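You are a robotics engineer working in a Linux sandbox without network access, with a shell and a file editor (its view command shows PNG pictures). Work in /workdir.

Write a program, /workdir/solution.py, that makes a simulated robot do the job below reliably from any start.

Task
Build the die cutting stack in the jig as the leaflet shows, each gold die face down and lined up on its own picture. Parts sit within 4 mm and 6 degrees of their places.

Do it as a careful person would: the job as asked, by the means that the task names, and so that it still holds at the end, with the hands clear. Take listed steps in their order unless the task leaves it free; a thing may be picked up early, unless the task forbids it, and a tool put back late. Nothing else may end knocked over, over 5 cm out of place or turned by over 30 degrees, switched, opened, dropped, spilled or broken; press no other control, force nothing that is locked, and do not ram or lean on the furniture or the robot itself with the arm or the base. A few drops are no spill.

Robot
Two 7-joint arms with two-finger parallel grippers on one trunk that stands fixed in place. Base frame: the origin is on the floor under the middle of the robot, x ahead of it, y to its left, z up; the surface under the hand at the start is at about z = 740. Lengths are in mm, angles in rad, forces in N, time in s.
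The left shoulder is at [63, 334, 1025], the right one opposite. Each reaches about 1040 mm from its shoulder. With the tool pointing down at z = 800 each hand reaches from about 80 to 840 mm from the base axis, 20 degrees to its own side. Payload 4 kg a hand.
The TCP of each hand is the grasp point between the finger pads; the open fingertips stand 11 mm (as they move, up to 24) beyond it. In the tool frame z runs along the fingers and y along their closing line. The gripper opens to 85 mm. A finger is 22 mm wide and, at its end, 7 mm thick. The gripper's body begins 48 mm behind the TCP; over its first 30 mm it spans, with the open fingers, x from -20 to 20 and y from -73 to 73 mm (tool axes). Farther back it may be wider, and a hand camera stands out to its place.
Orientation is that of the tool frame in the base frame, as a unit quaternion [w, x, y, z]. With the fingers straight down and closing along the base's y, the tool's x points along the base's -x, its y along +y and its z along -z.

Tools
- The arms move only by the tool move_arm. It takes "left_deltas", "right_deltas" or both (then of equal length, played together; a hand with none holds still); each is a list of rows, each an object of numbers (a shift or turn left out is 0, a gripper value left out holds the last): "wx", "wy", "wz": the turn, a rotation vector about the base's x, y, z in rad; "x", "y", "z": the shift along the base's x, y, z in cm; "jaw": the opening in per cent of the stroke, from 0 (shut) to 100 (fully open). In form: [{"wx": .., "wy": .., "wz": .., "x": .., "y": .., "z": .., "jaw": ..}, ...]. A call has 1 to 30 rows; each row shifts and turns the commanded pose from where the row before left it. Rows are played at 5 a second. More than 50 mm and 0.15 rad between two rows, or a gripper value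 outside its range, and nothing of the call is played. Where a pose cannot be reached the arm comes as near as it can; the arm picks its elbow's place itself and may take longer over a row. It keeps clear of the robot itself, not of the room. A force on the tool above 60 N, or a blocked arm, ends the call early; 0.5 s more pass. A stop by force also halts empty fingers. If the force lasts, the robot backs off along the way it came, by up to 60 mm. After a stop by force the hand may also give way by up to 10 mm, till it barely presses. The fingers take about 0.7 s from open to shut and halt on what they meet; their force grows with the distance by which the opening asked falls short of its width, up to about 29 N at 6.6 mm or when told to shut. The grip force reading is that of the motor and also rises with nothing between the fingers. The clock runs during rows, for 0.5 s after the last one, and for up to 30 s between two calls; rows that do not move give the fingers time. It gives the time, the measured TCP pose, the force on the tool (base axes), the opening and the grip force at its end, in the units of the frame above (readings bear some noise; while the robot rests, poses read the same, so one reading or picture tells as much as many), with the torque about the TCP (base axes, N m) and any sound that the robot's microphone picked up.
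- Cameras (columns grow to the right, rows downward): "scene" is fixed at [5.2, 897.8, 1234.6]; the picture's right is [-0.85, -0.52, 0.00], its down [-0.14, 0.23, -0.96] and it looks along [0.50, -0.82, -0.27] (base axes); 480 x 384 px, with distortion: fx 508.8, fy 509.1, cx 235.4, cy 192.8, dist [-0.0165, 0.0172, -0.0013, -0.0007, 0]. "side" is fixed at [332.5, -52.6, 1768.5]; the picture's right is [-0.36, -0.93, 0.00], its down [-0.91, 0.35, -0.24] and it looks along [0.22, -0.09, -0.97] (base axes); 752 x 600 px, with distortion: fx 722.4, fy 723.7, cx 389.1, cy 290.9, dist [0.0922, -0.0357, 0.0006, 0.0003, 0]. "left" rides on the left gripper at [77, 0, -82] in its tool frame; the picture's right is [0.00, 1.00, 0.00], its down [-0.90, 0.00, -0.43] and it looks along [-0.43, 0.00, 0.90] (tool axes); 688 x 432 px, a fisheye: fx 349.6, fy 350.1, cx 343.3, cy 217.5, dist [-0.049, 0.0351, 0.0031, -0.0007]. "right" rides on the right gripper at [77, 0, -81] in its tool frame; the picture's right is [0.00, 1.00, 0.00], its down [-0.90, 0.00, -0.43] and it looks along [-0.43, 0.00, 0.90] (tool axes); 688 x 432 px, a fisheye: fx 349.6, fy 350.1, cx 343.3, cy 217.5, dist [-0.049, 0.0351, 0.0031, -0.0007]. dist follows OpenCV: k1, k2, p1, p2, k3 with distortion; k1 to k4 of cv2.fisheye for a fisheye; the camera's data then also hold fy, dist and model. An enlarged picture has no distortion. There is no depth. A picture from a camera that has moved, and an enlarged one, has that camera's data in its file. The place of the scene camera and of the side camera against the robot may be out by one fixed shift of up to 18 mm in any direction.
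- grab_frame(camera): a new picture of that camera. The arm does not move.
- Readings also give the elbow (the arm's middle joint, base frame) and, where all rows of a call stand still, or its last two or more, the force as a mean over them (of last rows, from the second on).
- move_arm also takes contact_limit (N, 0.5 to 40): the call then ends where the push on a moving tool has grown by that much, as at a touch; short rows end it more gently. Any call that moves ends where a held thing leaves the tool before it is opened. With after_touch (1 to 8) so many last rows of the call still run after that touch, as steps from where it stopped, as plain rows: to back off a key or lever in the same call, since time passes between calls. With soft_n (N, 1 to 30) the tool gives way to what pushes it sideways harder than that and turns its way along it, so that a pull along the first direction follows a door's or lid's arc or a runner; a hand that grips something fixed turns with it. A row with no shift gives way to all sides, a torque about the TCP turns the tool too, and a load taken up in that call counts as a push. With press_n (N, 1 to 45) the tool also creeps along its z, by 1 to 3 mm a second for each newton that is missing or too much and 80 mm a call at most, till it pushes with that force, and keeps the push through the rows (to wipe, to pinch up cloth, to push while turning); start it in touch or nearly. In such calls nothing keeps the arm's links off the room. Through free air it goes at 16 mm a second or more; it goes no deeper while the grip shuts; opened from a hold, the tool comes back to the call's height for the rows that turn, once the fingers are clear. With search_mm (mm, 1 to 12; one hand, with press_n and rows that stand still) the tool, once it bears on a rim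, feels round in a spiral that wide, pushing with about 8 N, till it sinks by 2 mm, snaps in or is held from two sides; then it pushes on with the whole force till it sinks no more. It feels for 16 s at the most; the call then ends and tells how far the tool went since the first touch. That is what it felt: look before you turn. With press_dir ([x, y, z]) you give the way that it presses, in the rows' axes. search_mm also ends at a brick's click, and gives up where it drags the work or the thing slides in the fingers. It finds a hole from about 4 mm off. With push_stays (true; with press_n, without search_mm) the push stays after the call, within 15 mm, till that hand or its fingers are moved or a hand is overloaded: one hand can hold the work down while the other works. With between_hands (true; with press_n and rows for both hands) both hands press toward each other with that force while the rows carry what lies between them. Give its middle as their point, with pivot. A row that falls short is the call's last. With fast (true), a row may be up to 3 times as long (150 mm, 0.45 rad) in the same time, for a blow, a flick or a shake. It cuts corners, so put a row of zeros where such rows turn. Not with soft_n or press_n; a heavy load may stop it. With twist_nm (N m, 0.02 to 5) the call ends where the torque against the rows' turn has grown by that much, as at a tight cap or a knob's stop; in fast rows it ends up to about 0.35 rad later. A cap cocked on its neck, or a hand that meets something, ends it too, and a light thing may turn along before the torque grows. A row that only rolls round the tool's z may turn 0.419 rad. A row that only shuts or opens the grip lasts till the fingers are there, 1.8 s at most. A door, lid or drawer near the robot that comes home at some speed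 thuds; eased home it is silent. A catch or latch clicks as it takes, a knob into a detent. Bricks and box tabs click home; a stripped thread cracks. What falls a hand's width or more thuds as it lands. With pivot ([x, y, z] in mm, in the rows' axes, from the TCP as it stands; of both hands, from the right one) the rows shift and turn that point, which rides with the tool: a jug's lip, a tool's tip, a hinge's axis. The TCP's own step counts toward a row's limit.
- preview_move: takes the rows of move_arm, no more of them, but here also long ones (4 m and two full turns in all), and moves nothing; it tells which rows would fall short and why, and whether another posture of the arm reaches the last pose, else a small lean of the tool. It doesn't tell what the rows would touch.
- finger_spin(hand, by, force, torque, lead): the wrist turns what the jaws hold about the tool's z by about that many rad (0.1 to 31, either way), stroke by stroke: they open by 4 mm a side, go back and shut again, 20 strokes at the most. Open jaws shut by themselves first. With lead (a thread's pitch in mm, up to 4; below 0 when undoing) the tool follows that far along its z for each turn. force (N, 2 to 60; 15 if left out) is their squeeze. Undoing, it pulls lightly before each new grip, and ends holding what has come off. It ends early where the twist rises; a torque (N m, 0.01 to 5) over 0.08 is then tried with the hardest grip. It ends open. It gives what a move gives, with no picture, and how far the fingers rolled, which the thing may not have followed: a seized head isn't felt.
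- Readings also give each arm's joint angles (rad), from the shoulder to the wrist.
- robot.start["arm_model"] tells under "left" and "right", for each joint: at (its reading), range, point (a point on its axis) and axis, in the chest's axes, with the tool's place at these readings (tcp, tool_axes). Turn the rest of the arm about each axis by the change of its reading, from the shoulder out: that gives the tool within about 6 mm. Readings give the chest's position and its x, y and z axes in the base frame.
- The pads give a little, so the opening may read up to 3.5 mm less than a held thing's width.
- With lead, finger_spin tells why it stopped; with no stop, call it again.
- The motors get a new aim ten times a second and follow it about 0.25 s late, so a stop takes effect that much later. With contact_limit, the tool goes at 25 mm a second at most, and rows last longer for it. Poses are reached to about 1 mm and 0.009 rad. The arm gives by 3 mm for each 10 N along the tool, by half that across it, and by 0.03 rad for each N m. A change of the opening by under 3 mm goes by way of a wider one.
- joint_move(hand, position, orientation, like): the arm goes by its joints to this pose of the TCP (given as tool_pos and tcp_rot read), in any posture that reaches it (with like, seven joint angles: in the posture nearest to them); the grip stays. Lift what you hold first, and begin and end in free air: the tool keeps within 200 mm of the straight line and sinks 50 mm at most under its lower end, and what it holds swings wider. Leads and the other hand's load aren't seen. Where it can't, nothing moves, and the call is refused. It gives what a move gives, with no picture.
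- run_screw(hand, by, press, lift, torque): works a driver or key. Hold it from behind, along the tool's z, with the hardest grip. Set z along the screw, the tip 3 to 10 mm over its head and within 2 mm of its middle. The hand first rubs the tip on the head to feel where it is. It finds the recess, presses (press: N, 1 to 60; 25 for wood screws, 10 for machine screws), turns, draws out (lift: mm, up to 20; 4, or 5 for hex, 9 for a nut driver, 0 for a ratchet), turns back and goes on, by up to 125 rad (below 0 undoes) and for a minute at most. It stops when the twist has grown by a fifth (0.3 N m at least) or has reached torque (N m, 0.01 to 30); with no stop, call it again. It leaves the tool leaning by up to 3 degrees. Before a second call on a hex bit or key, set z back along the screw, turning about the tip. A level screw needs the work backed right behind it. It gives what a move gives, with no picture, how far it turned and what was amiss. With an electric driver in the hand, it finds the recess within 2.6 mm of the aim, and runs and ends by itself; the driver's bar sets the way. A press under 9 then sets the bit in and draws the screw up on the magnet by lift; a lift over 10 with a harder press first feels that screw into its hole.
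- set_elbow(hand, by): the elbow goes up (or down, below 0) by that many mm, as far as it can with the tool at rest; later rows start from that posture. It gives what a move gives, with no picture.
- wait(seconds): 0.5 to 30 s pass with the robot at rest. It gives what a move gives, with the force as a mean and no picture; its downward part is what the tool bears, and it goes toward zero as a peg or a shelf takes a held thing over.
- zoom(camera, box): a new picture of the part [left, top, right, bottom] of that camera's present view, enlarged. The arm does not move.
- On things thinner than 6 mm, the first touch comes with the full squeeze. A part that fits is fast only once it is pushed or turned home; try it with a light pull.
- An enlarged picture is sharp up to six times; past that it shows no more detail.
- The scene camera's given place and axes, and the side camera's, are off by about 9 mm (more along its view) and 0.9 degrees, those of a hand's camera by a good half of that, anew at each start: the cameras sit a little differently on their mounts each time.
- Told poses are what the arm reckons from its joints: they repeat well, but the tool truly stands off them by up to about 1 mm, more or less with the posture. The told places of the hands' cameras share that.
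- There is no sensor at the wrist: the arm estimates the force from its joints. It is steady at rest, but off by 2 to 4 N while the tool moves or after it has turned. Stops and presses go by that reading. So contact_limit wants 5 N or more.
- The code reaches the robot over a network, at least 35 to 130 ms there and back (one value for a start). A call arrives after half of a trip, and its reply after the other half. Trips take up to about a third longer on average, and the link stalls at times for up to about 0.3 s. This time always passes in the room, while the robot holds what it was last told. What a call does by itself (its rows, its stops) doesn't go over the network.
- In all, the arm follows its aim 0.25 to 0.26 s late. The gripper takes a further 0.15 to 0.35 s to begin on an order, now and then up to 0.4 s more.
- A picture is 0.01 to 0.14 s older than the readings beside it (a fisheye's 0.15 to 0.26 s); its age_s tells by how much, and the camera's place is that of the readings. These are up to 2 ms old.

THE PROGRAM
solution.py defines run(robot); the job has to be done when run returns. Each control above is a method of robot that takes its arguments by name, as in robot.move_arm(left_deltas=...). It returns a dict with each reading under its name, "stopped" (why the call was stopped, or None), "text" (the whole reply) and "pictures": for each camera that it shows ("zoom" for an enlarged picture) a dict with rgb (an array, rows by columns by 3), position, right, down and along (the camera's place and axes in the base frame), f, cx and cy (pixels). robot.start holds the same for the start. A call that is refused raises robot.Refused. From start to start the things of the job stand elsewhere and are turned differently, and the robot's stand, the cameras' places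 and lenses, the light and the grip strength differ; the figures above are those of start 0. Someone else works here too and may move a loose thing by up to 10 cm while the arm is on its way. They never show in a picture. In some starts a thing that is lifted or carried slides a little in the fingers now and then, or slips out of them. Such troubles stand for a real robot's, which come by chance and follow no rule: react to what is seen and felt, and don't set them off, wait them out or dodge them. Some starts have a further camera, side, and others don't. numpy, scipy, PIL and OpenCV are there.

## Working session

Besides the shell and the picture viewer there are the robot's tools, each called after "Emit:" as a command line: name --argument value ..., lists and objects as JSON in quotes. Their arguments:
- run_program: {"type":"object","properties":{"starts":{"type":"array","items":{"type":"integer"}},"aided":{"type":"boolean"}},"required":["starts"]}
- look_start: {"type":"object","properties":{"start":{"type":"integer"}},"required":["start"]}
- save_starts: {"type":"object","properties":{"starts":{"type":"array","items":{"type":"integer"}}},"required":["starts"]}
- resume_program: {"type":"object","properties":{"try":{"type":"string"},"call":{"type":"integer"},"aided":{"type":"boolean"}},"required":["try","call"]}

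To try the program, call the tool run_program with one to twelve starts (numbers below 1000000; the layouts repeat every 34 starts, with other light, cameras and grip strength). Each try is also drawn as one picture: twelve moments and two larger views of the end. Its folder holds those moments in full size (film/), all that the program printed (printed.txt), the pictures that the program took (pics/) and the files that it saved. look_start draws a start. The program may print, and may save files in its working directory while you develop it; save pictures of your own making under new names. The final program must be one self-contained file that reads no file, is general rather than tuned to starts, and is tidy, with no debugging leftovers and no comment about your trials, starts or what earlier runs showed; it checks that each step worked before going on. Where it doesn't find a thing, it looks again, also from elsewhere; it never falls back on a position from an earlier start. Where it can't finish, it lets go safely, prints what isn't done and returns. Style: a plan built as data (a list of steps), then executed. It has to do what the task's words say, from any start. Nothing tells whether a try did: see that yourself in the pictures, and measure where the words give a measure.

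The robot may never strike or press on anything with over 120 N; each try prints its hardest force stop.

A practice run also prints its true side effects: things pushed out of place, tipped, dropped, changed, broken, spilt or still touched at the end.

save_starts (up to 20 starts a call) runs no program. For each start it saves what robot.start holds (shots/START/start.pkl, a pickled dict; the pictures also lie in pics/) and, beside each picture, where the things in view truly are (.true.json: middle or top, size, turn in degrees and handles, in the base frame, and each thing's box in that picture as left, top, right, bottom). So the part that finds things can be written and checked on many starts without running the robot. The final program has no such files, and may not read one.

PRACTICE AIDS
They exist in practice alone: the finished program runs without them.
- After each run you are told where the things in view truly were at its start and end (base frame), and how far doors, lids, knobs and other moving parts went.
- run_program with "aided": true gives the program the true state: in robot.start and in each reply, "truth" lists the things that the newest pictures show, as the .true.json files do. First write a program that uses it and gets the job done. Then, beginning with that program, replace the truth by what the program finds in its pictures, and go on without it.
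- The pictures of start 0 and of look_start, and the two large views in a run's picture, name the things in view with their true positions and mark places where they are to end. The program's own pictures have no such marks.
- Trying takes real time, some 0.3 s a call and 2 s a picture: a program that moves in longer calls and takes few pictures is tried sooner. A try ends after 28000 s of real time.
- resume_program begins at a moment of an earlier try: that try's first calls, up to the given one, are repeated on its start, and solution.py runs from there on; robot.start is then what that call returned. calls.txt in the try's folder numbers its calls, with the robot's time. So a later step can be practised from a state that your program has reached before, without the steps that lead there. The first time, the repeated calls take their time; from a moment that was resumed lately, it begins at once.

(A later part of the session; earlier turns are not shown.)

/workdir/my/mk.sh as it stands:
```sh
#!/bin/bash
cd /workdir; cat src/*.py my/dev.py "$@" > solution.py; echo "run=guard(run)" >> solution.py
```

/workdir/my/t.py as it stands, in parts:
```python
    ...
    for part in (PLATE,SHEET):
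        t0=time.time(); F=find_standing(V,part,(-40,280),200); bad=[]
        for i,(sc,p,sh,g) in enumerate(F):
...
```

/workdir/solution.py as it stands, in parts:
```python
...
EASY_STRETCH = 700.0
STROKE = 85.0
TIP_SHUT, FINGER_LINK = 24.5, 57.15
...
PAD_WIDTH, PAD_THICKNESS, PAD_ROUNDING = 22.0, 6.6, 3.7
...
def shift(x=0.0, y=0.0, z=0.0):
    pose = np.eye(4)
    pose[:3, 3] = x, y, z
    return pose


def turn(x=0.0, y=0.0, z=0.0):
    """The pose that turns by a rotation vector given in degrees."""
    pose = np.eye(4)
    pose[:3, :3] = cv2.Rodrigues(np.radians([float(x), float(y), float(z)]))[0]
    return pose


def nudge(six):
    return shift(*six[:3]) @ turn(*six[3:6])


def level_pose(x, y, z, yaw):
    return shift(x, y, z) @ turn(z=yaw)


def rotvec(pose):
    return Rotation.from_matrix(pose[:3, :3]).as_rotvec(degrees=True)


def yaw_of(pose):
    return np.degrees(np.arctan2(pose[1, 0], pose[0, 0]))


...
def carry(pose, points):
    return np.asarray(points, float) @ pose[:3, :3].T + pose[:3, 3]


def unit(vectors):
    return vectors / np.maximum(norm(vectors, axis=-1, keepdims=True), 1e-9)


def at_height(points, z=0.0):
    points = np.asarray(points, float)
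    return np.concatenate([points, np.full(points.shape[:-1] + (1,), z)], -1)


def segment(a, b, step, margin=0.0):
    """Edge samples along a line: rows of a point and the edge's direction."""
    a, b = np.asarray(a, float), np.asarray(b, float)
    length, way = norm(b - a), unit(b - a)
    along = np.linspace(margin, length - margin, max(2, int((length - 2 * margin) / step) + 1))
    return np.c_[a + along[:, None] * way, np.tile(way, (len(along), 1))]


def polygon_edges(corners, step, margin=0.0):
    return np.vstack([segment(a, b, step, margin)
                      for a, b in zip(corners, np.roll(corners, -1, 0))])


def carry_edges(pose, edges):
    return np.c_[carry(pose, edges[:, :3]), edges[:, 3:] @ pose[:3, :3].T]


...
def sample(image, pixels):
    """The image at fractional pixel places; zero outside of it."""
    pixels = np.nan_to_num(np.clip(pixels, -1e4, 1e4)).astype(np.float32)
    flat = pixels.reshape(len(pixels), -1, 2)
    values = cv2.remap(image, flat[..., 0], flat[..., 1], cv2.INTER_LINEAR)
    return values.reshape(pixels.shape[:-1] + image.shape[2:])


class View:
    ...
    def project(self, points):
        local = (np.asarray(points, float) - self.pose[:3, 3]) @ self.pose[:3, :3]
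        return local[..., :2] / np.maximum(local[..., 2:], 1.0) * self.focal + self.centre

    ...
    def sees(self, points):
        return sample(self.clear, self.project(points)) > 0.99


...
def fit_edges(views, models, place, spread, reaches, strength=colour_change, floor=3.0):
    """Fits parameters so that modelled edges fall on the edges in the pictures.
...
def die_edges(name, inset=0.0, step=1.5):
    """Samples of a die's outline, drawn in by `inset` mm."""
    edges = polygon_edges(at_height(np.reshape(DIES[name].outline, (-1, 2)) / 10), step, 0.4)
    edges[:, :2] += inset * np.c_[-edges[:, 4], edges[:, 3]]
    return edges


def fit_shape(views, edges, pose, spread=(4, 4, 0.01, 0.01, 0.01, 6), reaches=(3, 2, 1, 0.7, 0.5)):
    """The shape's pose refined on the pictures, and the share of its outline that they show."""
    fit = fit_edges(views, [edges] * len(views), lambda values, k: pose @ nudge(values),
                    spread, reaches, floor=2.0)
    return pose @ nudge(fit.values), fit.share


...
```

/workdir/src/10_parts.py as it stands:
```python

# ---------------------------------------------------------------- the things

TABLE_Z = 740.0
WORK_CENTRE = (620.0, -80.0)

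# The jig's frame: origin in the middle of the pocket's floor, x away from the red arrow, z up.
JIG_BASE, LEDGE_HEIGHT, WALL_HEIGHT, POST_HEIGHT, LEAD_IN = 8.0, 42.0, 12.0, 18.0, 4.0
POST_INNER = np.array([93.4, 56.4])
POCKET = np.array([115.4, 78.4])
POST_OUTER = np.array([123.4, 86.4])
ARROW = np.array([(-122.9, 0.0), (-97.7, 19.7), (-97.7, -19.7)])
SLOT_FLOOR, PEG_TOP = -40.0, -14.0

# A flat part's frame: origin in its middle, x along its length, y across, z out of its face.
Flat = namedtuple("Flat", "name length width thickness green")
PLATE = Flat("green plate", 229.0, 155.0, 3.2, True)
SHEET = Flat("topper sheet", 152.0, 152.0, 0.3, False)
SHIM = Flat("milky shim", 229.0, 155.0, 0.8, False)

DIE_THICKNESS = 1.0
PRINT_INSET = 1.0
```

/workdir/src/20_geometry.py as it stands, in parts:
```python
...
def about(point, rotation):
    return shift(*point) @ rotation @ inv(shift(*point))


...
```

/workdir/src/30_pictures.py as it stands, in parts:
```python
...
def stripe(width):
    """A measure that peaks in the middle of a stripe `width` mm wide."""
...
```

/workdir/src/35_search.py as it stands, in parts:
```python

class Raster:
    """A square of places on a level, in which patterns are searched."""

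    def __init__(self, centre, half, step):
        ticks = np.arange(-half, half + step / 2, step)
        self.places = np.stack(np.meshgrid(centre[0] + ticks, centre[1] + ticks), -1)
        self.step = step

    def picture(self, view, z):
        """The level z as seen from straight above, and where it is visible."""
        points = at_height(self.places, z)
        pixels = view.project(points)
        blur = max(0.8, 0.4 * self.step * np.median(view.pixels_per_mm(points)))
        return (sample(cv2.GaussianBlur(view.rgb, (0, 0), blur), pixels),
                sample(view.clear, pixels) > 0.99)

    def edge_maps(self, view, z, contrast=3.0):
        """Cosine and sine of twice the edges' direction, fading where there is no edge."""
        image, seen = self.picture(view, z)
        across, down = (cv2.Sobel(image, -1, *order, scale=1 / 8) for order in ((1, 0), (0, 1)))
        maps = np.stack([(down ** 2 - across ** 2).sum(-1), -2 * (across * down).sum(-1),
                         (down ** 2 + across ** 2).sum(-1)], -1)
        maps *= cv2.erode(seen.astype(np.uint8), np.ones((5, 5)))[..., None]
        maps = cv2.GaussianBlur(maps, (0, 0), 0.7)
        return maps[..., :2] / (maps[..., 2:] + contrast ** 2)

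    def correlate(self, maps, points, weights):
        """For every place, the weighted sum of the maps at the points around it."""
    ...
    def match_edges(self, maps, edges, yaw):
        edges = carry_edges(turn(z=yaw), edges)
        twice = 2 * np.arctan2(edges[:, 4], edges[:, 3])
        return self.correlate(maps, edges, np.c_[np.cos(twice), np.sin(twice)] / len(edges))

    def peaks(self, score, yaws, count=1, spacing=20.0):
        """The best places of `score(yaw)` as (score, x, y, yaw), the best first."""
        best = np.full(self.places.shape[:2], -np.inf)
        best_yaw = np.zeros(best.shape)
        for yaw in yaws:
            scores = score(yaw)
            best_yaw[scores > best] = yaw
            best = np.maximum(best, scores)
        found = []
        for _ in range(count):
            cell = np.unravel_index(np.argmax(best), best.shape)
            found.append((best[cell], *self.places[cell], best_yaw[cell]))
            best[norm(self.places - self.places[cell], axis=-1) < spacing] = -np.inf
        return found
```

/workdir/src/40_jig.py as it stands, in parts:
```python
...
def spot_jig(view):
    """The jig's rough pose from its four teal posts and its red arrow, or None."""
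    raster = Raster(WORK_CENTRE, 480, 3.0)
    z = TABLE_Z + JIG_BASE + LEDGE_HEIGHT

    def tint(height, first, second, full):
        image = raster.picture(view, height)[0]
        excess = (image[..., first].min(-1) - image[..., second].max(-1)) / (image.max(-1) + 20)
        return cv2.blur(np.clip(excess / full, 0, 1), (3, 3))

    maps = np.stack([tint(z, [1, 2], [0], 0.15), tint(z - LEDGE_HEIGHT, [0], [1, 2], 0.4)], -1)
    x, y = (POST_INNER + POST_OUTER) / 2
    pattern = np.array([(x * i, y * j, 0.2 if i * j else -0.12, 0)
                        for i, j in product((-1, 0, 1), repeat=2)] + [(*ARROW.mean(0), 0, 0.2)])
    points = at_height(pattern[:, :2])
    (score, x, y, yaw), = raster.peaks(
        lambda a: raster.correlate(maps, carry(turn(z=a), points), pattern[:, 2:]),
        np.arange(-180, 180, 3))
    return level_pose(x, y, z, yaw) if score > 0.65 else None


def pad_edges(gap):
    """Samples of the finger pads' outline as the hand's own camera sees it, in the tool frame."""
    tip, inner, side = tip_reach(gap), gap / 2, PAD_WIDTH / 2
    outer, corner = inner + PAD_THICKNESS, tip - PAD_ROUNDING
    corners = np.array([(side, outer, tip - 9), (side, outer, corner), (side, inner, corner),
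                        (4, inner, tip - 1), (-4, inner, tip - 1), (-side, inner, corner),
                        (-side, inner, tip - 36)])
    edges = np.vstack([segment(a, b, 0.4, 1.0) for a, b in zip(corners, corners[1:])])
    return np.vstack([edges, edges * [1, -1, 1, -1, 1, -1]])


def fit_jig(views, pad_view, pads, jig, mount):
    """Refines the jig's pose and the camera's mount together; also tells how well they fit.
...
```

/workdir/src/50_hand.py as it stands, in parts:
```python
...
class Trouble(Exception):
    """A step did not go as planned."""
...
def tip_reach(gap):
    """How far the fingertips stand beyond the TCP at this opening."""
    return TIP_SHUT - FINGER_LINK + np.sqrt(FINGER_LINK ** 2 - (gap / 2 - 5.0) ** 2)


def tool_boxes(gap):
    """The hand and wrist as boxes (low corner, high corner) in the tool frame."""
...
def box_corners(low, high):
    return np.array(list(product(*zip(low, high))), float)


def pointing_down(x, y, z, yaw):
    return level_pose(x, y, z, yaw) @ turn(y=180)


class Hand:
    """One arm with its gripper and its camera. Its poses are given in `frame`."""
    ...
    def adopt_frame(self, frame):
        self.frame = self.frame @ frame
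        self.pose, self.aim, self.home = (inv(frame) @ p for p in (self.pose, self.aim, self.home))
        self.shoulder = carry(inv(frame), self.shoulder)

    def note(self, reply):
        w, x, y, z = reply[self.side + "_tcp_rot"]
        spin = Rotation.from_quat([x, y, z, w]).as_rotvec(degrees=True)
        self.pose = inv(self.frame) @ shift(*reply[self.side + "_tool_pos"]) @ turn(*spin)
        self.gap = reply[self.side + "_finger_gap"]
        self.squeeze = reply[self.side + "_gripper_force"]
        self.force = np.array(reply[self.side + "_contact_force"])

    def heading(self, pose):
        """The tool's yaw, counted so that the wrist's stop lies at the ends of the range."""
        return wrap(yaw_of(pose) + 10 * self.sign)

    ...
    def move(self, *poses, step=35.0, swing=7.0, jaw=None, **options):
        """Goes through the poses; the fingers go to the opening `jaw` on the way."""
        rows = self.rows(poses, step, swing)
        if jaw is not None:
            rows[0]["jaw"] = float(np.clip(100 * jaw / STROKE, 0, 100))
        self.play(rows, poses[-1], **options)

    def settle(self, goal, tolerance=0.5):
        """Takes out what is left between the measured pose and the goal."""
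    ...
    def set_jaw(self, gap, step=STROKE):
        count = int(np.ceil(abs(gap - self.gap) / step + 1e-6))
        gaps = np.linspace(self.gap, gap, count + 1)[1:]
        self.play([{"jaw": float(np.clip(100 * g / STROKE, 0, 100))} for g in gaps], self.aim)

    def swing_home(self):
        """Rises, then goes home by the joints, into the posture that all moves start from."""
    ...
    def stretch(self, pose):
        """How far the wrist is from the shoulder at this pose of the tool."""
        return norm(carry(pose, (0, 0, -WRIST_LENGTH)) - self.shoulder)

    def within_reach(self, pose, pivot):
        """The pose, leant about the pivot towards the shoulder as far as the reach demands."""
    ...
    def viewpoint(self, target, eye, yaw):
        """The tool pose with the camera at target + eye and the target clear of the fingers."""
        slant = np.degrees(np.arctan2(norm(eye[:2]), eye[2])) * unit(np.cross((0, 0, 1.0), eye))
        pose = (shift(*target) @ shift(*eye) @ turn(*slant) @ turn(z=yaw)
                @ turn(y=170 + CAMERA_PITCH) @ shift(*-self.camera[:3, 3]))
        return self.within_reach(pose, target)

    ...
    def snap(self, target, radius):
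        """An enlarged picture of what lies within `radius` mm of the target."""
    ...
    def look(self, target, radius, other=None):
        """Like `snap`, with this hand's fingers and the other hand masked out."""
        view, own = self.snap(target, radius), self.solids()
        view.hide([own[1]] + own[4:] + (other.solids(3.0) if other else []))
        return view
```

```bash
cd /workdir && cat > my/mkdies.py <<'E'
import pickle,numpy as np,textwrap
O=pickle.load(open('/workdir/my/outlines.pkl','rb'))
G={'tulip':((47.8,-47.4,-75),(7,1)),'butterfly':((47.3,2.1,-110),(90,0)),'wild rose':((47.6,48.1,-90),(25,3)),'bow':((-.2,-48.6,-80),(90,0)),'teacup':((0.,0.,-90),(90,0)),'heart':((-1.4,49.4,-102),(44,-1)),'gift tag':((-46.2,-46.6,-65),(0,-1)),'oak leaf':((-48.4,2.2,-125),(15,4)),'bluebird':((-48.1,47.6,-90),(97,6))}
out='''
# The dies in the leaflet's order. picture: x, y and turn of the die's picture on the sheet.
# grip: direction and offset of a closing line at which the pads bear on three points or more.
# outline: as the die lies face down, counter-clockwise, in x, y pairs of tenths of a mm.
Die = namedtuple("Die", "picture grip outline")
DIES = {
'''
for n,(p,g) in G.items():
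    s=', '.join(str(int(round(v*10))) for v in np.array(O[n]['poly']).ravel())
    out+=f'    "{n}": Die({p}, {g}, (\n'+textwrap.fill(s,97,initial_indent=' '*8,subsequent_indent=' '*8)+')),\n'
open('/workdir/src/11_dies.py','w').write(out+'}\n')
E
python3 my/mkdies.py; cat > src/42_dies.py <<'E'


# ---------------------------------------------------------------- seeing dies and their pictures

Sighting = namedtuple("Sighting", "pose share")
LEVEL = (4, 4, 0.01, 0.01, 0.01, 6)


def die_edges(name, inset=0.0, step=1.5):
    """Samples of a die's outline, drawn in by `inset` mm."""
    edges = polygon_edges(at_height(np.reshape(DIES[name].outline, (-1, 2)) / 10), step, 0.4)
    edges[:, :2] += inset * np.c_[-edges[:, 4], edges[:, 3]]
    return edges


def picture_pose(name):
    x, y, yaw = DIES[name].picture
    return level_pose(x, y, SHEET.thickness / 2, yaw)


def print_edges(names=DIES):
    """Samples of the outlines of the printed pictures, in the sheet's frame."""
    return np.vstack([carry_edges(picture_pose(name), die_edges(name, PRINT_INSET)[::2])
                      for name in names])


def fit_shape(views, edges, pose, spread=LEVEL, reaches=(3, 2, 1, 0.7, 0.5)):
    """The shape's pose refined on the pictures, and the share of its outline that they show."""
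    fit = fit_edges(views, [edges] * len(views), lambda values, k: pose @ nudge(values),
                    spread, reaches, floor=2.0)
    return Sighting(pose @ nudge(fit.values), fit.share)


def find_shape(view, edges, near, radius, turned=180, spread=LEVEL, reaches=(3, 2, 1, 0.7, 0.5)):
    """Searches the plane of the pose `near` for a shape, up to `radius` mm and `turned` degrees
    away from that pose."""
    size = norm(edges[:, :2], axis=1).max()
    raster = Raster(near, radius + size, max(1.0, (radius + size) / 130))
    maps = raster.edge_maps(view)
    nearby = norm(raster.places, axis=-1) <= radius
    yaws = np.linspace(-turned, turned, 2 * int(np.radians(turned) * size / 2.2) + 3)
    peaks = raster.peaks(lambda yaw: raster.match_edges(maps, edges, yaw) * nearby, yaws,
                         count=2 + int(radius / 25), spacing=min(20, radius / 2))
    return max((fit_shape([view], edges, peak.pose, spread, reaches) for peak in peaks),
               key=lambda sighting: sighting.share)


def die_grip(name):
    """The point midway between the pads in the die's frame, with y along the closing line; the
    width between the pads there; and an opening at which they pass the die safely."""
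    direction, offset = DIES[name].grip
    frame = turn(z=direction - 90) @ shift(-offset)
    x, y, _ = carry(inv(frame), die_edges(name, step=0.3)[:, :3]).T
    held, passed = y[abs(x) <= PAD_WIDTH / 2], y[abs(x) <= PAD_WIDTH / 2 + 5]
    middle = (held.min() + held.max()) / 2
    return frame @ shift(y=middle), np.ptp(held), 2 * abs(passed - middle).max() + 11
E
python3 - <<'E'
s=open('/workdir/src/35_search.py').read()
s=s.replace('''    """A square of places on a level, in which patterns are searched."""

    def __init__(self, centre, half, step):
        ticks = np.arange(-half, half + step / 2, step)
        self.places = np.stack(np.meshgrid(centre[0] + ticks, centre[1] + ticks), -1)
        self.step = step

    def picture(self, view, z):
        """The level z as seen from straight above, and where it is visible."""
        points = at_height(self.places, z)''','''    """A square of places in the x-y plane of a pose, in which patterns are searched."""

    def __init__(self, centre, half, step):
        ticks = np.arange(-half, half + step / 2, step)
        self.places = np.stack(np.meshgrid(ticks, ticks), -1)
        self.centre, self.step = centre, step

    def picture(self, view, z=0.0):
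        """The plane as seen from straight above, and where it is visible."""
        points = carry(self.centre, at_height(self.places, z))''')
s=s.replace("def edge_maps(self, view, z, contrast=3.0)","def edge_maps(self, view, contrast=3.0)").replace("self.picture(view, z)\n        across","self.picture(view)\n        across")
s=s.replace('''"""The best places of `score(yaw)` as (score, x, y, yaw), the best first."""''','''"""The poses at which `score(yaw)` is highest, the best first."""''')
s=s.replace("found.append((best[cell], *self.places[cell], best_yaw[cell]))","found.append(Sighting(self.centre @ level_pose(*self.places[cell], 0, best_yaw[cell]),\n                                  best[cell]))")
s=s.replace('''

class Raster''','''

Sighting = namedtuple("Sighting", "pose share")


class Raster''',1)
open('/workdir/src/35_search.py','w').write(s)
s=open('/workdir/src/42_dies.py').read().replace('Sighting = namedtuple("Sighting", "pose share")\n','')
open('/workdir/src/42_dies.py','w').write(s)
s=open('/workdir/src/40_jig.py').read()
i=s.index('    raster = Raster(WORK'); j=s.index('def pad_edges')
s=s[:i]+'''    raster = Raster(shift(*WORK_CENTRE, TABLE_Z + JIG_BASE + LEDGE_HEIGHT), 480, 3.0)

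    def tint(height, first, second, full):
        image = raster.picture(view, height)[0]
        excess = (image[..., first].min(-1) - image[..., second].max(-1)) / (image.max(-1) + 20)
        return cv2.blur(np.clip(excess / full, 0, 1), (3, 3))[..., None]

    teal, red = tint(0, [1, 2], [0], 0.15), tint(-LEDGE_HEIGHT, [0], [1, 2], 0.5)
    x, y = (POST_INNER + POST_OUTER) / 2
    posts = np.array([(x * i, y * j, 0, 0.25 if i * j else -0.15)
                      for i, j in product((-1, 0, 1), repeat=2)])
    arrow = at_height(ARROW.mean(0, keepdims=True))

    def score(yaw):
        return (raster.correlate(teal, carry(turn(z=yaw), posts[:, :3]), posts[:, 3:])
                * raster.correlate(red, carry(turn(z=yaw), arrow), [[1.0]]))

    best, = raster.peaks(score, np.arange(-180, 180, 3))
    return best.pose if best.share > 0.5 else None


'''+s[j:]
open('/workdir/src/40_jig.py','w').write(s)
E
cat > src/44_flat.py <<'E'


# ---------------------------------------------------------------- seeing flat parts

def rim_edges(part):
    corners = np.array([(1, 1), (-1, 1), (-1, -1), (1, -1)]) * (part.length / 2, part.width / 2)
    return polygon_edges(at_height(corners), 3.0, 8.0)


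def face_edges(part):
    """The edges by which a part is measured when its face is in view."""
    return print_edges() if part is SHEET else rim_edges(part)


def looks_right(views, part, pose):
    """Tells the sheet by its print, and the plates and the shim by the colour of their rim."""
    if part is SHEET:
        facing = max(views, key=lambda view: unit(carry(inv(pose), view.pose[:3, 3]))[2])
        return fit_shape([facing], print_edges(), pose, (3, 3, 2, 2, 1, 1)).share > 0.55
    rim = carry(pose, rim_edges(part)[:, :3])
    rim = rim[rim[:, 2] > rim[:, 2].max() - 5]
    colours = [sample(view.rgb, view.project(rim))[view.sees(rim)] for view in views]
    green = min((np.median((c[:, 1] - c[:, 0]) / (c[:, 1] + 10)) for c in colours if len(c)),
                default=0.0)
    return green > 0.12 if part.green else green < 0.12


def fit_standing(views, part, pose):
    """The refined pose of a part that stands in the rack, or None if it is not there."""
    edges = rim_edges(part)
    top = edges[edges[:, 1] > part.width / 2 - 1]
    sides = [edges[(edges[:, 4] * way > 0.5) & (edges[:, 1] > -20)] for way in (1, -1)]

    def place(values, k=0):
        return pose @ about((0, part.width / 2, 0), nudge(values))

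    fit = fit_edges(views * 3, [model for model in (top, *sides) for _ in views], place,
                    (10, 0.3, 5, 0.1, 3, 0.1), (10, 6, 4, 3, 3),
                    colour_change if part is SHEET else stripe(part.thickness), 2.0)
    pose, shares = place(fit.values), fit.shares.reshape(3, -1)
    whole = shares[0].min() > 0.7 and shares[1:].max(1).min() > 0.7
    DEBUG('standing', part.name, pose[:3, 3], shares.ravel(), whole and looks_right(views, part, pose))
    return pose if whole and looks_right(views, part, pose) else None


def find_standing(views, part, near, radius):
    """The pose of the part of this kind that stands nearest to the jig, or None."""
    half = part.length / 2
    raster = Raster(shift(near[0], near[1], SLOT_FLOOR + part.width), radius + half, 2.5)
    maps = [raster.edge_maps(view) for view in views]
    rim = segment((-half, 0, 0), (half, 0, 0), 5.0, 4.0)
    beyond = [segment((x * (half + 5), 0, 0), (x * (half + 30), 0, 0), 5.0) for x in (1, -1)]

    def score(yaw):
        on, *past = (np.min([raster.match_edges(m, edges, yaw) for m in maps], 0)
                     for edges in (rim, *beyond))
        return on - 0.7 * np.maximum(np.max(past, 0), 0)

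    below_rim = turn(x=90 - RACK_LEAN) @ shift(y=-part.width / 2)
    poses = [fit_standing(views, part, peak.pose @ below_rim)
             for peak in raster.peaks(score, np.arange(-66, 67, 1.5), count=8, spacing=35)]
    return min((pose for pose in poses if pose is not None),
               key=lambda pose: pose[1, 3], default=None)
E
sed -i 's/^SLOT_FLOOR, PEG_TOP = .*/SLOT_FLOOR, RACK_LEAN, PEG_TOP = -40.0, 1.5, -14.0/' src/10_parts.py
cat > src/60_job.py <<'E'


# ---------------------------------------------------------------- the work

ATTEMPTS = 4
RACK_SIDE, BOARD_SIDE = (-40.0, 280.0, 70.0), (-40.0, -280.0, PEG_TOP)
GRIP_DEPTH = 16.0
LAY_TILT = 40.0
DIE_DEPTH = 5.0


def edge_grip(part, sign, lean, offset=0.0):
    """The tool's pose in a flat part's frame, at its left (+1) or right (-1) long edge."""
    return (shift(offset, sign * (part.width / 2 - GRIP_DEPTH)) @ turn(z=sign * lean)
            @ turn(x=sign * 90) @ shift(z=-TIP_SHUT))


def hinged(part, level, angle, back=0.0):
    """The part as a lid that is open by `angle`, its foot `back` mm from its final place."""
    return (shift(0, part.width / 2 - back, level) @ turn(x=-angle)
            @ shift(0, -part.width / 2, part.thickness / 2))


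class Job:
    """What the robot knows about the work, and the actions that the plan is made of."""

    def __init__(self, robot):
        self.left, self.right = Hand(robot, "left"), Hand(robot, "right")
        self.sheet = None
        self.board_view = None
        self.dies_set = []

    def calibrate(self):
        for hand in (self.left, self.right):
            hand.swing_home()
        jig = self.find_jig()
        for hand in (self.right, self.left):
            views = []
            for x, y, z, yaw in ((-175, -100, 345, 30), (-50, -20, 295, 20), (25, -10, 310, 160),
                                 (0, 140, 300, 90), (0, -80, 290, 90)):
                hand.move(hand.viewpoint(jig[:3, 3], (x, y * hand.sign, z), yaw * hand.sign))
                views.append(hand.look(jig[:3, 3], 185))
            hand.set_jaw(30)
            pad_view = hand.snap(carry(hand.pose, (0, 0, 10)), 35)
            pads = carry_edges(hand.pose, pad_edges(hand.gap))
            jig, hand.mount, shares = fit_jig(views, pad_view, pads, jig, hand.mount)
            DEBUG('cal', hand.side, six(jig), six(hand.mount), shares)
            if np.median(shares) < 0.55 or shares[-1] < 0.6:
                raise Trouble(f"the {hand.side} camera does not show the jig clearly")
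            hand.adopt_frame(jig)
            hand.move(hand.home, jaw=STROKE)

    def find_jig(self):
        for across, eye in ((0, (-75, 125, 405)), (-120, (-150, 0, 400)), (150, (-100, -150, 420))):
            target = (WORK_CENTRE[0], WORK_CENTRE[1] + across, TABLE_Z + 40)
            self.right.move(self.right.viewpoint(target, eye, -60), jaw=STROKE)
            jig = spot_jig(self.right.look(target, 400))
            if jig is not None:
                return jig
        raise Trouble("the jig was not found")

    def both_look(self, target, radius):
        return [self.left.look(target, radius, self.right),
                self.right.look(target, radius, self.left)]

    # Flat parts

    def lay(self, part, level):
        in_left = self.draw_from_rack(part)
        in_right = self.hand_over(part, in_left)
        self.close_like_lid(part, level, in_right)
        self.check_flat(part, level)

    def find_in_rack(self, part):
        for left_eye, right_eye in (((0, 20, 380), (-20, -440, 350)),
                                    ((-60, -50, 400), (-120, -400, 380)),
                                    ((30, 110, 400), (40, -420, 300))):
            self.right.move(self.right.viewpoint(RACK_SIDE, right_eye, 180), jaw=STROKE)
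            self.left.move(self.left.viewpoint(RACK_SIDE, left_eye, 180), jaw=STROKE)
            pose = find_standing(self.both_look(RACK_SIDE, 290), part, RACK_SIDE, 230)
            if pose is not None:
                return pose
        raise Trouble(f"no {part.name} was found in the rack")

    def rack_grip(self, part, pose, lift):
        for lean, offset in ((10, 0), (20, 0), (30, 0), (30, -25), (35, -50)):
            grip = edge_grip(part, 1, lean, offset)
            if self.left.stretch(shift(z=lift) @ pose @ grip) < EASY_STRETCH:
                break
        return grip

    def draw_from_rack(self, part):
        """The left hand takes the part by its top edge; gives the part's pose in that hand."""
        hand, lift = self.left, PLATE.width + 20
        for _ in range(ATTEMPTS):
            pose = self.find_in_rack(part)
            grip = self.rack_grip(part, pose, lift)
            try:
                hand.move(shift(z=90) @ pose @ grip, shift(z=40) @ pose @ grip, jaw=30)
                pose = self.check_standing(part, pose)
                hand.move(shift(z=25) @ pose @ grip, pose @ grip, step=5, contact_limit=8)
                pose = self.check_standing(part, pose)
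                hand.set_jaw(0)
                DEBUG('gripped', hand.gap, hand.force, six(inv(hand.pose) @ pose @ grip))
                if abs(hand.gap - part.thickness) > 1.2:
                    raise Trouble(f"the fingers did not close on the {part.name}")
                held = inv(hand.pose) @ pose
                hand.move(pose @ shift(y=45) @ inv(pose) @ hand.aim, step=8)
                hand.move(shift(z=lift - 45) @ hand.aim)
                return held
            except Trouble as trouble:
                DEBUG('retry', trouble)
                hand.set_jaw(30)
                hand.move(shift(z=90) @ hand.aim)
        raise Trouble(f"the {part.name} could not be drawn from the rack")

    def check_standing(self, part, pose):
        rim = carry(pose, (0, part.width / 2 - 20, 0))
        pose = fit_standing(self.both_look(rim, 160), part, pose)
        if pose is None:
            raise Trouble(f"the {part.name} is no longer where it was")
        return pose

    def measure_held(self, part, holder, watcher, held):
        """The part's pose in the holding hand, as the other hand sees it."""
        pose = holder.pose @ held
        view = watcher.look(pose[:3, 3], part.length / 2 + 55, holder)
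        seen = find_shape(view, face_edges(part), pose, 35, 15, (5, 5, 1, 1, 0.5, 5),
                          (4, 3, 2, 1, 0.7) if part is SHEET else (5, 3, 2, 2))
        DEBUG('held', holder.side, six(inv(pose) @ seen.pose), seen.share, holder.gap)
        SHOW(view, face_edges(part), seen.pose)
        if seen.share < 0.5:
            raise Trouble(f"the {part.name} is not seen in the {holder.side} hand")
        return inv(holder.pose) @ seen.pose

    def hand_over(self, part, in_left):
        """The right hand takes the part by its other long edge; gives its pose in that hand."""
        left, right = self.left, self.right
        left.move(shift(left.home[0, 3] + 130, 40, 220) @ inv(in_left), step=25, swing=5)
        pose = left.pose @ self.measure_held(part, left, right, in_left)
        grip = pose @ edge_grip(part, -1, 15)
        right.move(grip @ shift(z=-60), jaw=40)
        right.move(grip, step=15)
        right.set_jaw(0, 10)
        DEBUG('handover', right.gap, left.force, right.force, left.joints, right.joints)
        held = inv(right.pose) @ pose
        left.set_jaw(40)
        left.move(left.aim @ shift(z=-60), self.left_watch(), jaw=STROKE)
        return held

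    def left_watch(self):
        return self.left.viewpoint((0, 0, 40), (-30, 190, 340), 180)

    def close_like_lid(self, part, level, held):
        """Stands the part on its left edge, then lowers its right edge on the lower finger."""
        hand = self.right
        tilt = np.radians(LAY_TILT)
        back = SHEET_CREEP if part is SHEET else max(0, part.thickness * np.sin(tilt) - 0.5)
        standing = hinged(part, level, LAY_TILT, back)
        hand.move(shift(0, -10, 70) @ standing @ inv(held), shift(0, -3, 24) @ standing @ inv(held),
                  step=20, swing=4)
        held = self.measure_held(part, hand, self.left, held)
        TRUTH(self.left, part.name, hand.pose @ held)
        tool = standing @ inv(held)
        hand.move(shift(0, -3, 24) @ tool, shift(z=1) @ tool, step=4, swing=2)
        hand.settle(shift(z=1) @ tool)
        DEBUG('down', hand.force)

        def tip(gap):
            return carry(tool, (-PAD_WIDTH / 2, gap / 2, tip_reach(gap)))

        def edge(angle):
            return carry(hinged(part, level, angle, back * angle / LAY_TILT),
                         (0, -part.width / 2, -part.thickness / 2))

        under = tip(part.thickness) - edge(LAY_TILT)
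        gap = (part.thickness + 4 - under[2]) / np.cos(tilt)
        lowest = level + 7.5 * np.cos(tilt) + 2
        path = [edge(angle) + under for angle in np.arange(LAY_TILT - 10, 0, -1.0)]
        path = [point for point in path if point[2] > lowest][::-3][::-1]
        x, outside = under[0], -POCKET[1] - 0.5
        way_out = [(x, outside + 7.5 * np.sin(tilt), lowest), (x, outside, level + 2),
                   (x, outside - 5, level + 2)]
        hand.set_jaw(gap, 4)
        hand.move(*[shift(*point - tip(gap)) @ tool for point in path], step=10)
        hand.move(*[shift(*point - tip(gap)) @ tool for point in way_out], step=1.5)
        DEBUG('off', hand.force, gap, path[-1], hand.joints)
        hand.move(shift(0, -25, 10) @ hand.aim, shift(0, -40, 130) @ hand.aim)

    def check_flat(self, part, level):
        self.right.move(self.right.viewpoint((0, 0, 0), (0, -60, 270), 180), jaw=STROKE)
        views = self.both_look((0, 0, level), part.length / 2 + 40)
        pose = shift(z=level + part.thickness / 2)
        if part is SHEET:
            seen = find_shape(views[1], face_edges(part), pose, 45, 20)
        else:
            seen = fit_shape(views, face_edges(part), pose, (3, 3, 3, 3, 3, 3), (6, 4, 3, 2))
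        DEBUG('laid', part.name, six(seen.pose), seen.share)
        SHOW(views[1], face_edges(part), seen.pose)
        TRUTH(self.right, part.name, seen.pose)
        self.left.move(self.left.home)

    def centre_sheet(self):
        """Slides the sheet to the middle of the plate with two fingertips."""
        hand, level = self.right, PLATE.thickness + SHEET.thickness
        touch = pointing_down(-30, 0, level + tip_reach(70), 180)
        self.sheet = shift(z=level - SHEET.thickness / 2)
        for _ in range(8):
            hand.move(hand.viewpoint((0, 0, 0), (10, 0, 210), 180), jaw=70)
            seen = find_shape(hand.look((0, 0, 0), 120), print_edges(), self.sheet, 45, 20)
            DEBUG('sheet', six(seen.pose)[[0, 1, 5]], seen.share)
            if seen.share < 0.6:
                raise Trouble("the sheet's print is not seen on the plate")
            self.sheet = seen.pose
            x, y, yaw = *self.sheet[:2, 3], yaw_of(self.sheet)
            if np.hypot(x, y) < 1.0 and abs(yaw) < 0.6:
                return
            start = level_pose(x, y, 0, yaw) @ touch
            hand.move(shift(z=30) @ start, shift(z=4) @ start)
            free = hand.force[2]
            for depth in np.arange(0.0, 5.0):
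                hand.move(shift(z=-depth) @ start)
                if hand.force[2] - free > 3:
                    break
            DEBUG('press', depth, hand.force[2] - free, hand.pose[2, 3] - touch[2, 3])
            hand.move(level_pose(-0.15 * x, -0.15 * y, -depth, -0.6 * yaw) @ touch, step=2, swing=0.5)
            hand.move(shift(z=6) @ hand.aim, shift(z=30) @ hand.aim)
        raise Trouble("the sheet could not be centred")

    # Dies

    def set_die(self, name):
        goal = self.sheet @ picture_pose(name) @ shift(z=DIE_THICKNESS)
        held = self.pick_die(name, goal)
        self.release_die(name, goal, held)
        self.dies_set.append(name)
        hand = self.right
        view = hand.look(goal[:3, 3], 45)
        seen = find_shape(view, die_edges(name), goal, 15, 30)
        DEBUG('die set', name, six(inv(goal) @ seen.pose)[[0, 1, 5]], seen.share)

    def find_die(self, name):
        near, edges = shift(*BOARD_SIDE) @ shift(z=DIE_THICKNESS), die_edges(name)
        for eye in ((0, 40, 400), (-130, 0, 380), (40, -110, 380)):
            if self.board_view is None:
                self.right.move(self.right.viewpoint(BOARD_SIDE, eye, -120), jaw=STROKE)
                self.board_view = self.right.look(BOARD_SIDE, 280)
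            seen = find_shape(self.board_view, edges, near, 260)
            DEBUG('find', name, six(seen.pose)[[0, 1, 5]], seen.share)
            if seen.share > 0.72:
                return seen.pose
            self.board_view = None
        raise Trouble(f"the {name} die was not found")

    def pick_die(self, name, goal):
        """The right hand takes the die by its rim; gives the die's pose in that hand."""
        hand, edges = self.right, die_edges(name)
        middle, width, opening = die_grip(name)
        grips = [middle @ pointing_down(0, 0, tip_reach(width) - DIE_DEPTH, yaw) for yaw in (0, 180)]

        def confirm(pose, radius):
            seen = find_shape(hand.look(pose[:3, 3], 35 + radius), edges, pose, radius, 20)
            if seen.share < 0.72:
                raise Trouble(f"the {name} die is no longer where it was")
            return seen.pose

        for _ in range(ATTEMPTS):
            pose = self.find_die(name)
            grip = min(grips, key=lambda g: max(abs(hand.heading(p @ g)) for p in (pose, goal)))
            try:
                hand.move(shift(z=55) @ pose @ grip, jaw=opening)
                pose = confirm(pose, 15)
                hand.move(shift(z=25) @ pose @ grip)
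                hand.move(pose @ grip, step=5, contact_limit=8)
                pose = confirm(pose, 4)
                hand.set_jaw(width - 3.5, 4)
                if hand.squeeze < 10:
                    hand.set_jaw(hand.gap - 3.5)
                DEBUG('die grip', width, hand.gap, hand.squeeze, hand.heading(hand.pose), hand.joints[6])
                if hand.squeeze < 6:
                    raise Trouble(f"the fingers did not close on the {name} die")
                held = inv(hand.pose) @ pose
                hand.move(shift(z=15) @ hand.aim, shift(z=65) @ hand.aim, step=15)
                return held
            except Trouble as trouble:
                DEBUG('retry', trouble)
                hand.set_jaw(opening)
                hand.move(shift(z=70) @ hand.aim)
                self.board_view = None
        raise Trouble(f"the {name} die could not be picked up")

    def release_die(self, name, goal, held):
        """Brings the die just above its picture, sees how it sits in the fingers and lets go."""
        hand, edges = self.right, die_edges(name)

        def just_above():
            level = level_pose(*held[:3, 3], yaw_of(held)) @ turn(x=180)
            tool = hand.within_reach(shift(z=15) @ goal @ inv(level), goal[:3, 3])
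            corners = [box_corners(*box) for box in tool_boxes(hand.gap + 6)]
            lowest = carry(tool, np.vstack([*corners, carry(held, edges[:, :3])]))[:, 2].min()
            return shift(z=goal[2, 3] + 1.5 - lowest) @ tool

        tool = just_above()
        hand.move(hand.within_reach(shift(z=45) @ tool, tool[:3, 3]), shift(z=18) @ tool)
        pose = hand.pose @ held
        view = hand.look(pose[:3, 3], 38)
        seen = find_shape(view, edges, pose, 8, 20, (3, 3, 1, 3, 3, 6))
        DEBUG('die held', six(inv(pose) @ seen.pose), seen.share, hand.gap, hand.joints[6])
        if seen.share < 0.6:
            raise Trouble(f"the {name} die is not seen in the fingers")
        held = inv(hand.pose) @ seen.pose
        tool = just_above()
        hand.move(tool, step=6)
        hand.settle(tool)
        hand.set_jaw(hand.gap + 6, 3)
        hand.move(shift(z=15) @ hand.aim, hand.within_reach(shift(z=55) @ hand.aim, goal[:3, 3]), step=15)
E
cat > src/70_plan.py <<'E'


# ---------------------------------------------------------------- the plan

Step = namedtuple("Step", "words action arguments")
SHIM_LEVEL = PLATE.thickness + SHEET.thickness + DIE_THICKNESS
PLAN = [
    Step("find the jig and calibrate the cameras on it", Job.calibrate, ()),
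    Step("lay the bottom plate", Job.lay, (PLATE, 0.0)),
    Step("lay the topper sheet", Job.lay, (SHEET, PLATE.thickness)),
    Step("centre the topper sheet", Job.centre_sheet, ()),
    *[Step(f"set the {name} die on its picture", Job.set_die, (name,)) for name in DIES],
    Step("lay the shim", Job.lay, (SHIM, SHIM_LEVEL)),
    Step("lay the top plate", Job.lay, (PLATE, SHIM_LEVEL + SHIM.thickness)),
]


def run(robot):
    job = Job(robot)
    for number, step in enumerate(PLAN):
        STEP(job, step)
        try:
            step.action(job, *step.arguments)
        except (Trouble, robot.Refused) as trouble:
            print(f"Stopped, because {trouble}.")
            print("Not done:", "; ".join(step.words for step in PLAN[number:]))
            return
E
sed -i 's/^DIE_DEPTH = 5.0/DIE_DEPTH = 5.0\nSHEET_CREEP = 8.0/' src/60_job.py
sed -i 's/^        self.force = np.array(reply\[self.side + "_contact_force"\])/&\n        self.joints = np.array(reply[self.side + "_joint angles"])  # DEBUG/' src/50_hand.py
cat > my/dev.py <<'E'

import pickle,time,builtins
np.set_printoptions(precision=2, suppress=True, linewidth=190)
LOG=open('log.txt','w'); SPY=[None]
def P(*a):
    builtins.print(*[round(float(x),2) if isinstance(x,(float,np.floating)) else x for x in a],file=LOG); LOG.flush()
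def print(*a):
    P('PRINT',*a); builtins.print(' '.join(map(str,a))[:90])
def DEBUG(*a): P(' ',SPY[0].n,*a)
class Spy:
    def __init__(s,robot):
        s.r=robot; s.start=robot.start; s.Refused=robot.Refused; s.truth=robot.start.get('truth'); s.n=0; s.last=robot.start; SPY[0]=s; s.rec=[]
    def __getattr__(s,k):
        def f(**kw):
            s.n+=1; r=getattr(s.r,k)(**kw)
            if r.get('truth') and r['pictures']: s.truth=r['truth']
            if 'time_s' in r: s.last=r
            if r.get('stopped'): P('  STOP',s.n,k,r['stopped'])
            for key in r:
                if k not in ('zoom','grab_frame','preview_move') and key not in s.start and key!='truth' and 'joints allow' not in key and 'mean force' not in key and not key.startswith('stopped'): P('  NOTE',s.n,key,'::',r[key] if r[key]!=key else '')
            s.rec.append((k,kw,{a:b for a,b in r.items() if a!='pictures'}))
            return r
        return f
    def tr(s,name): return [t for t in s.truth or [] if name in t['name']]
    def show(s,*names):
        for n in names:
            for t in s.tr(n): P('    T',t['name'],t['centre'],t['yaw'],t['tilt'],t['foot_top_z'])
def TRUTH(hand,name,pose):
    p=hand.frame@pose; ts=SPY[0].tr(name.split()[0] if 'green' in name else name)
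    if ts:
        t=min(ts,key=lambda t:norm(t['centre']-p[:3,3])); P('      truth',name,t['centre'],t['yaw'],t['tilt'],'diff',t['centre']-p[:3,3])
def SHOW(v,edges,pose):
    im=np.ascontiguousarray(np.clip(v.rgb*(0.7+0.3*v.clear[...,None]),0,255).astype(np.uint8)[...,::-1])
    for u in v.project(carry(pose,edges[:,:3])):
        if abs(u).max()<5000: cv2.circle(im,(int(u[0]*16),int(u[1]*16)),14,(0,0,255),-1,cv2.LINE_AA,4)
    cv2.imwrite(f'show{SPY[0].n:03d}.jpg',im)
def STEP(job,step):
    P('STEP',SPY[0].n,step.words,SPY[0].last['time_s'],time.process_time())
    st={k:v for k,v in vars(job).items() if k not in('left','right','board_view','robot') and not callable(v)}
    STATES[SPY[0].n]=dict(step=PLAN.index(step),job=st,hands={h.side:(h.frame,h.mount,h.aim) for h in (job.left,job.right)})
    pickle.dump(STATES,open('states.pkl','wb'))
STATES={}
def six(p): return np.r_[p[:3,3],rotvec(p)]
def guard(f):
    def g(robot):
        robot=Spy(robot)
        try: f(robot)
        except Exception:
            import traceback; P(traceback.format_exc()[-700:]); builtins.print('EXC')
        P('END',robot.n); pickle.dump(robot.rec,open('rec.pkl','wb'))
    return g
E
echo 'DEBUG=SHOW=TRUTH=lambda *a:None' >> my/lib.py; my/mk.sh; python3 -m pyflakes solution.py 2>&1 | head
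```

```text
python3.13: No module named pyflakes
```

Emit:
run_program --starts '[6,33]' --aided true

```text
start 6: the program ran to its end; ended at 492 s after 285 calls; force stops 0; side effects: none; picture: runs/021_start6/film.png
truly, at the start (base frame, mm): green cutting plate middle [649.0, 234.0, 827.0], turned -63.0 degrees; garden topper sheet middle [672.0, 189.0, 826.0], turned -63.0 degrees; wild rose die middle [541.0, -431.0, 776.0], turned -74.0 degrees; butterfly die middle [718.0, -311.0, 776.0], turned -149.0 degrees; tulip die middle [552.0, -360.0, 776.0], turned -74.0 degrees; heart die middle [616.0, -440.0, 776.0], turned -126.0 degrees; teacup die middle [563.0, -289.0, 776.0], turned -64.0 degrees; bow die middle [629.0, -371.0, 776.0], turned -114.0 degrees; bluebird die middle [697.0, -455.0, 776.0], turned -79.0 degrees; oak leaf die middle [639.0, -300.0, 776.0], turned -94.0 degrees; gift tag die middle [709.0, -383.0, 776.0], turned -109.0 degrees; milky shim middle [627.0, 278.0, 827.0], turned -63.0 degrees; green cutting plate middle [605.0, 323.0, 827.0], turned -63.0 degrees; plate rack middle [639.0, 254.0, 759.0], turned -63.0 degrees; die board middle [630.0, -371.0, 758.0], turned -99.0 degrees
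truly, at the end (base frame, mm): green cutting plate middle [633.0, -59.0, 792.0], turned -90.0 degrees; garden topper sheet middle [627.0, -66.0, 793.0], turned -89.0 degrees; wild rose die middle [673.0, -17.0, 794.0], turned -93.0 degrees; butterfly die middle [674.0, -65.0, 794.0], turned -110.0 degrees; tulip die middle [676.0, -113.0, 794.0], turned -74.0 degrees; heart die middle [628.0, -15.0, 794.0], turned -102.0 degrees; teacup die middle [629.0, -67.0, 794.0], turned -90.0 degrees; bow die middle [626.0, -115.0, 794.0], turned -80.0 degrees; bluebird die middle [584.0, -18.0, 794.0], turned -90.0 degrees; oak leaf die middle [583.0, -61.0, 794.0], turned -126.0 degrees; gift tag die middle [584.0, -110.0, 794.0], turned -66.0 degrees; milky shim middle [632.0, -61.0, 795.0], turned -90.0 degrees; green cutting plate middle [605.0, 323.0, 827.0], turned -63.0 degrees; die stack leaflet middle [884.0, -111.0, 873.0], turned -86.0 degrees; die board middle [630.0, -371.0, 758.0], turned -99.0 degrees; plate rack middle [639.0, 254.0, 759.0], turned -63.0 degrees
Stopped, because the left hand fell short by 5 mm, 1 deg.
Not done: lay the shim; lay the top plate

start 33: the program ran to its end; ended at 231 s after 120 calls; force stops 0; side effects: none; picture: runs/021_start33/film.png
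truly, at the start (base frame, mm): green cutting plate middle [656.0, 189.0, 827.0], turned -93.0 degrees; garden topper sheet middle [653.0, 139.0, 826.0], turned -93.0 degrees; wild rose die middle [602.0, -361.0, 776.0], turned -63.0 degrees; butterfly die middle [753.0, -210.0, 776.0], turned -138.0 degrees; tulip die middle [599.0, -289.0, 776.0], turned -63.0 degrees; heart die middle [677.0, -356.0, 776.0], turned -115.0 degrees; teacup die middle [597.0, -217.0, 776.0], turned -53.0 degrees; bow die middle [677.0, -285.0, 776.0], turned -103.0 degrees; bluebird die middle [760.0, -355.0, 776.0], turned -68.0 degrees; oak leaf die middle [673.0, -214.0, 776.0], turned -83.0 degrees; gift tag die middle [758.0, -283.0, 776.0], turned -98.0 degrees; milky shim middle [659.0, 239.0, 827.0], turned -93.0 degrees; green cutting plate middle [661.0, 289.0, 827.0], turned -93.0 degrees; die board middle [678.0, -286.0, 758.0], turned -88.0 degrees
truly, at the end (base frame, mm): green cutting plate middle [683.0, -10.0, 792.0], turned -90.0 degrees; garden topper sheet middle [683.0, -9.0, 793.0], turned -90.0 degrees; wild rose die middle [602.0, -361.0, 776.0], turned -63.0 degrees; butterfly die middle [753.0, -210.0, 776.0], turned -138.0 degrees; tulip die middle [730.0, -49.0, 794.0], turned -79.0 degrees; heart die middle [677.0, -356.0, 776.0], turned -115.0 degrees; teacup die middle [597.0, -217.0, 776.0], turned -53.0 degrees; bow die middle [677.0, -285.0, 776.0], turned -103.0 degrees; bluebird die middle [760.0, -355.0, 776.0], turned -68.0 degrees; oak leaf die middle [673.0, -214.0, 776.0], turned -83.0 degrees; gift tag die middle [758.0, -283.0, 776.0], turned -98.0 degrees; milky shim middle [658.0, 236.0, 827.0], turned 87.0 degrees; green cutting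 plate middle [661.0, 290.0, 827.0], turned -93.0 degrees; die stack leaflet middle [937.0, -38.0, 873.0], turned -92.0 degrees; die board middle [678.0, -286.0, 758.0], turned -88.0 degrees; plate rack middle [657.0, 212.0, 759.0], turned -93.0 degrees
Stopped, because stopped in row 11 (right hand): the held thing left the tool; the command
Not done: set the tulip die on its picture; set the butterfly die on its picture; set the
```

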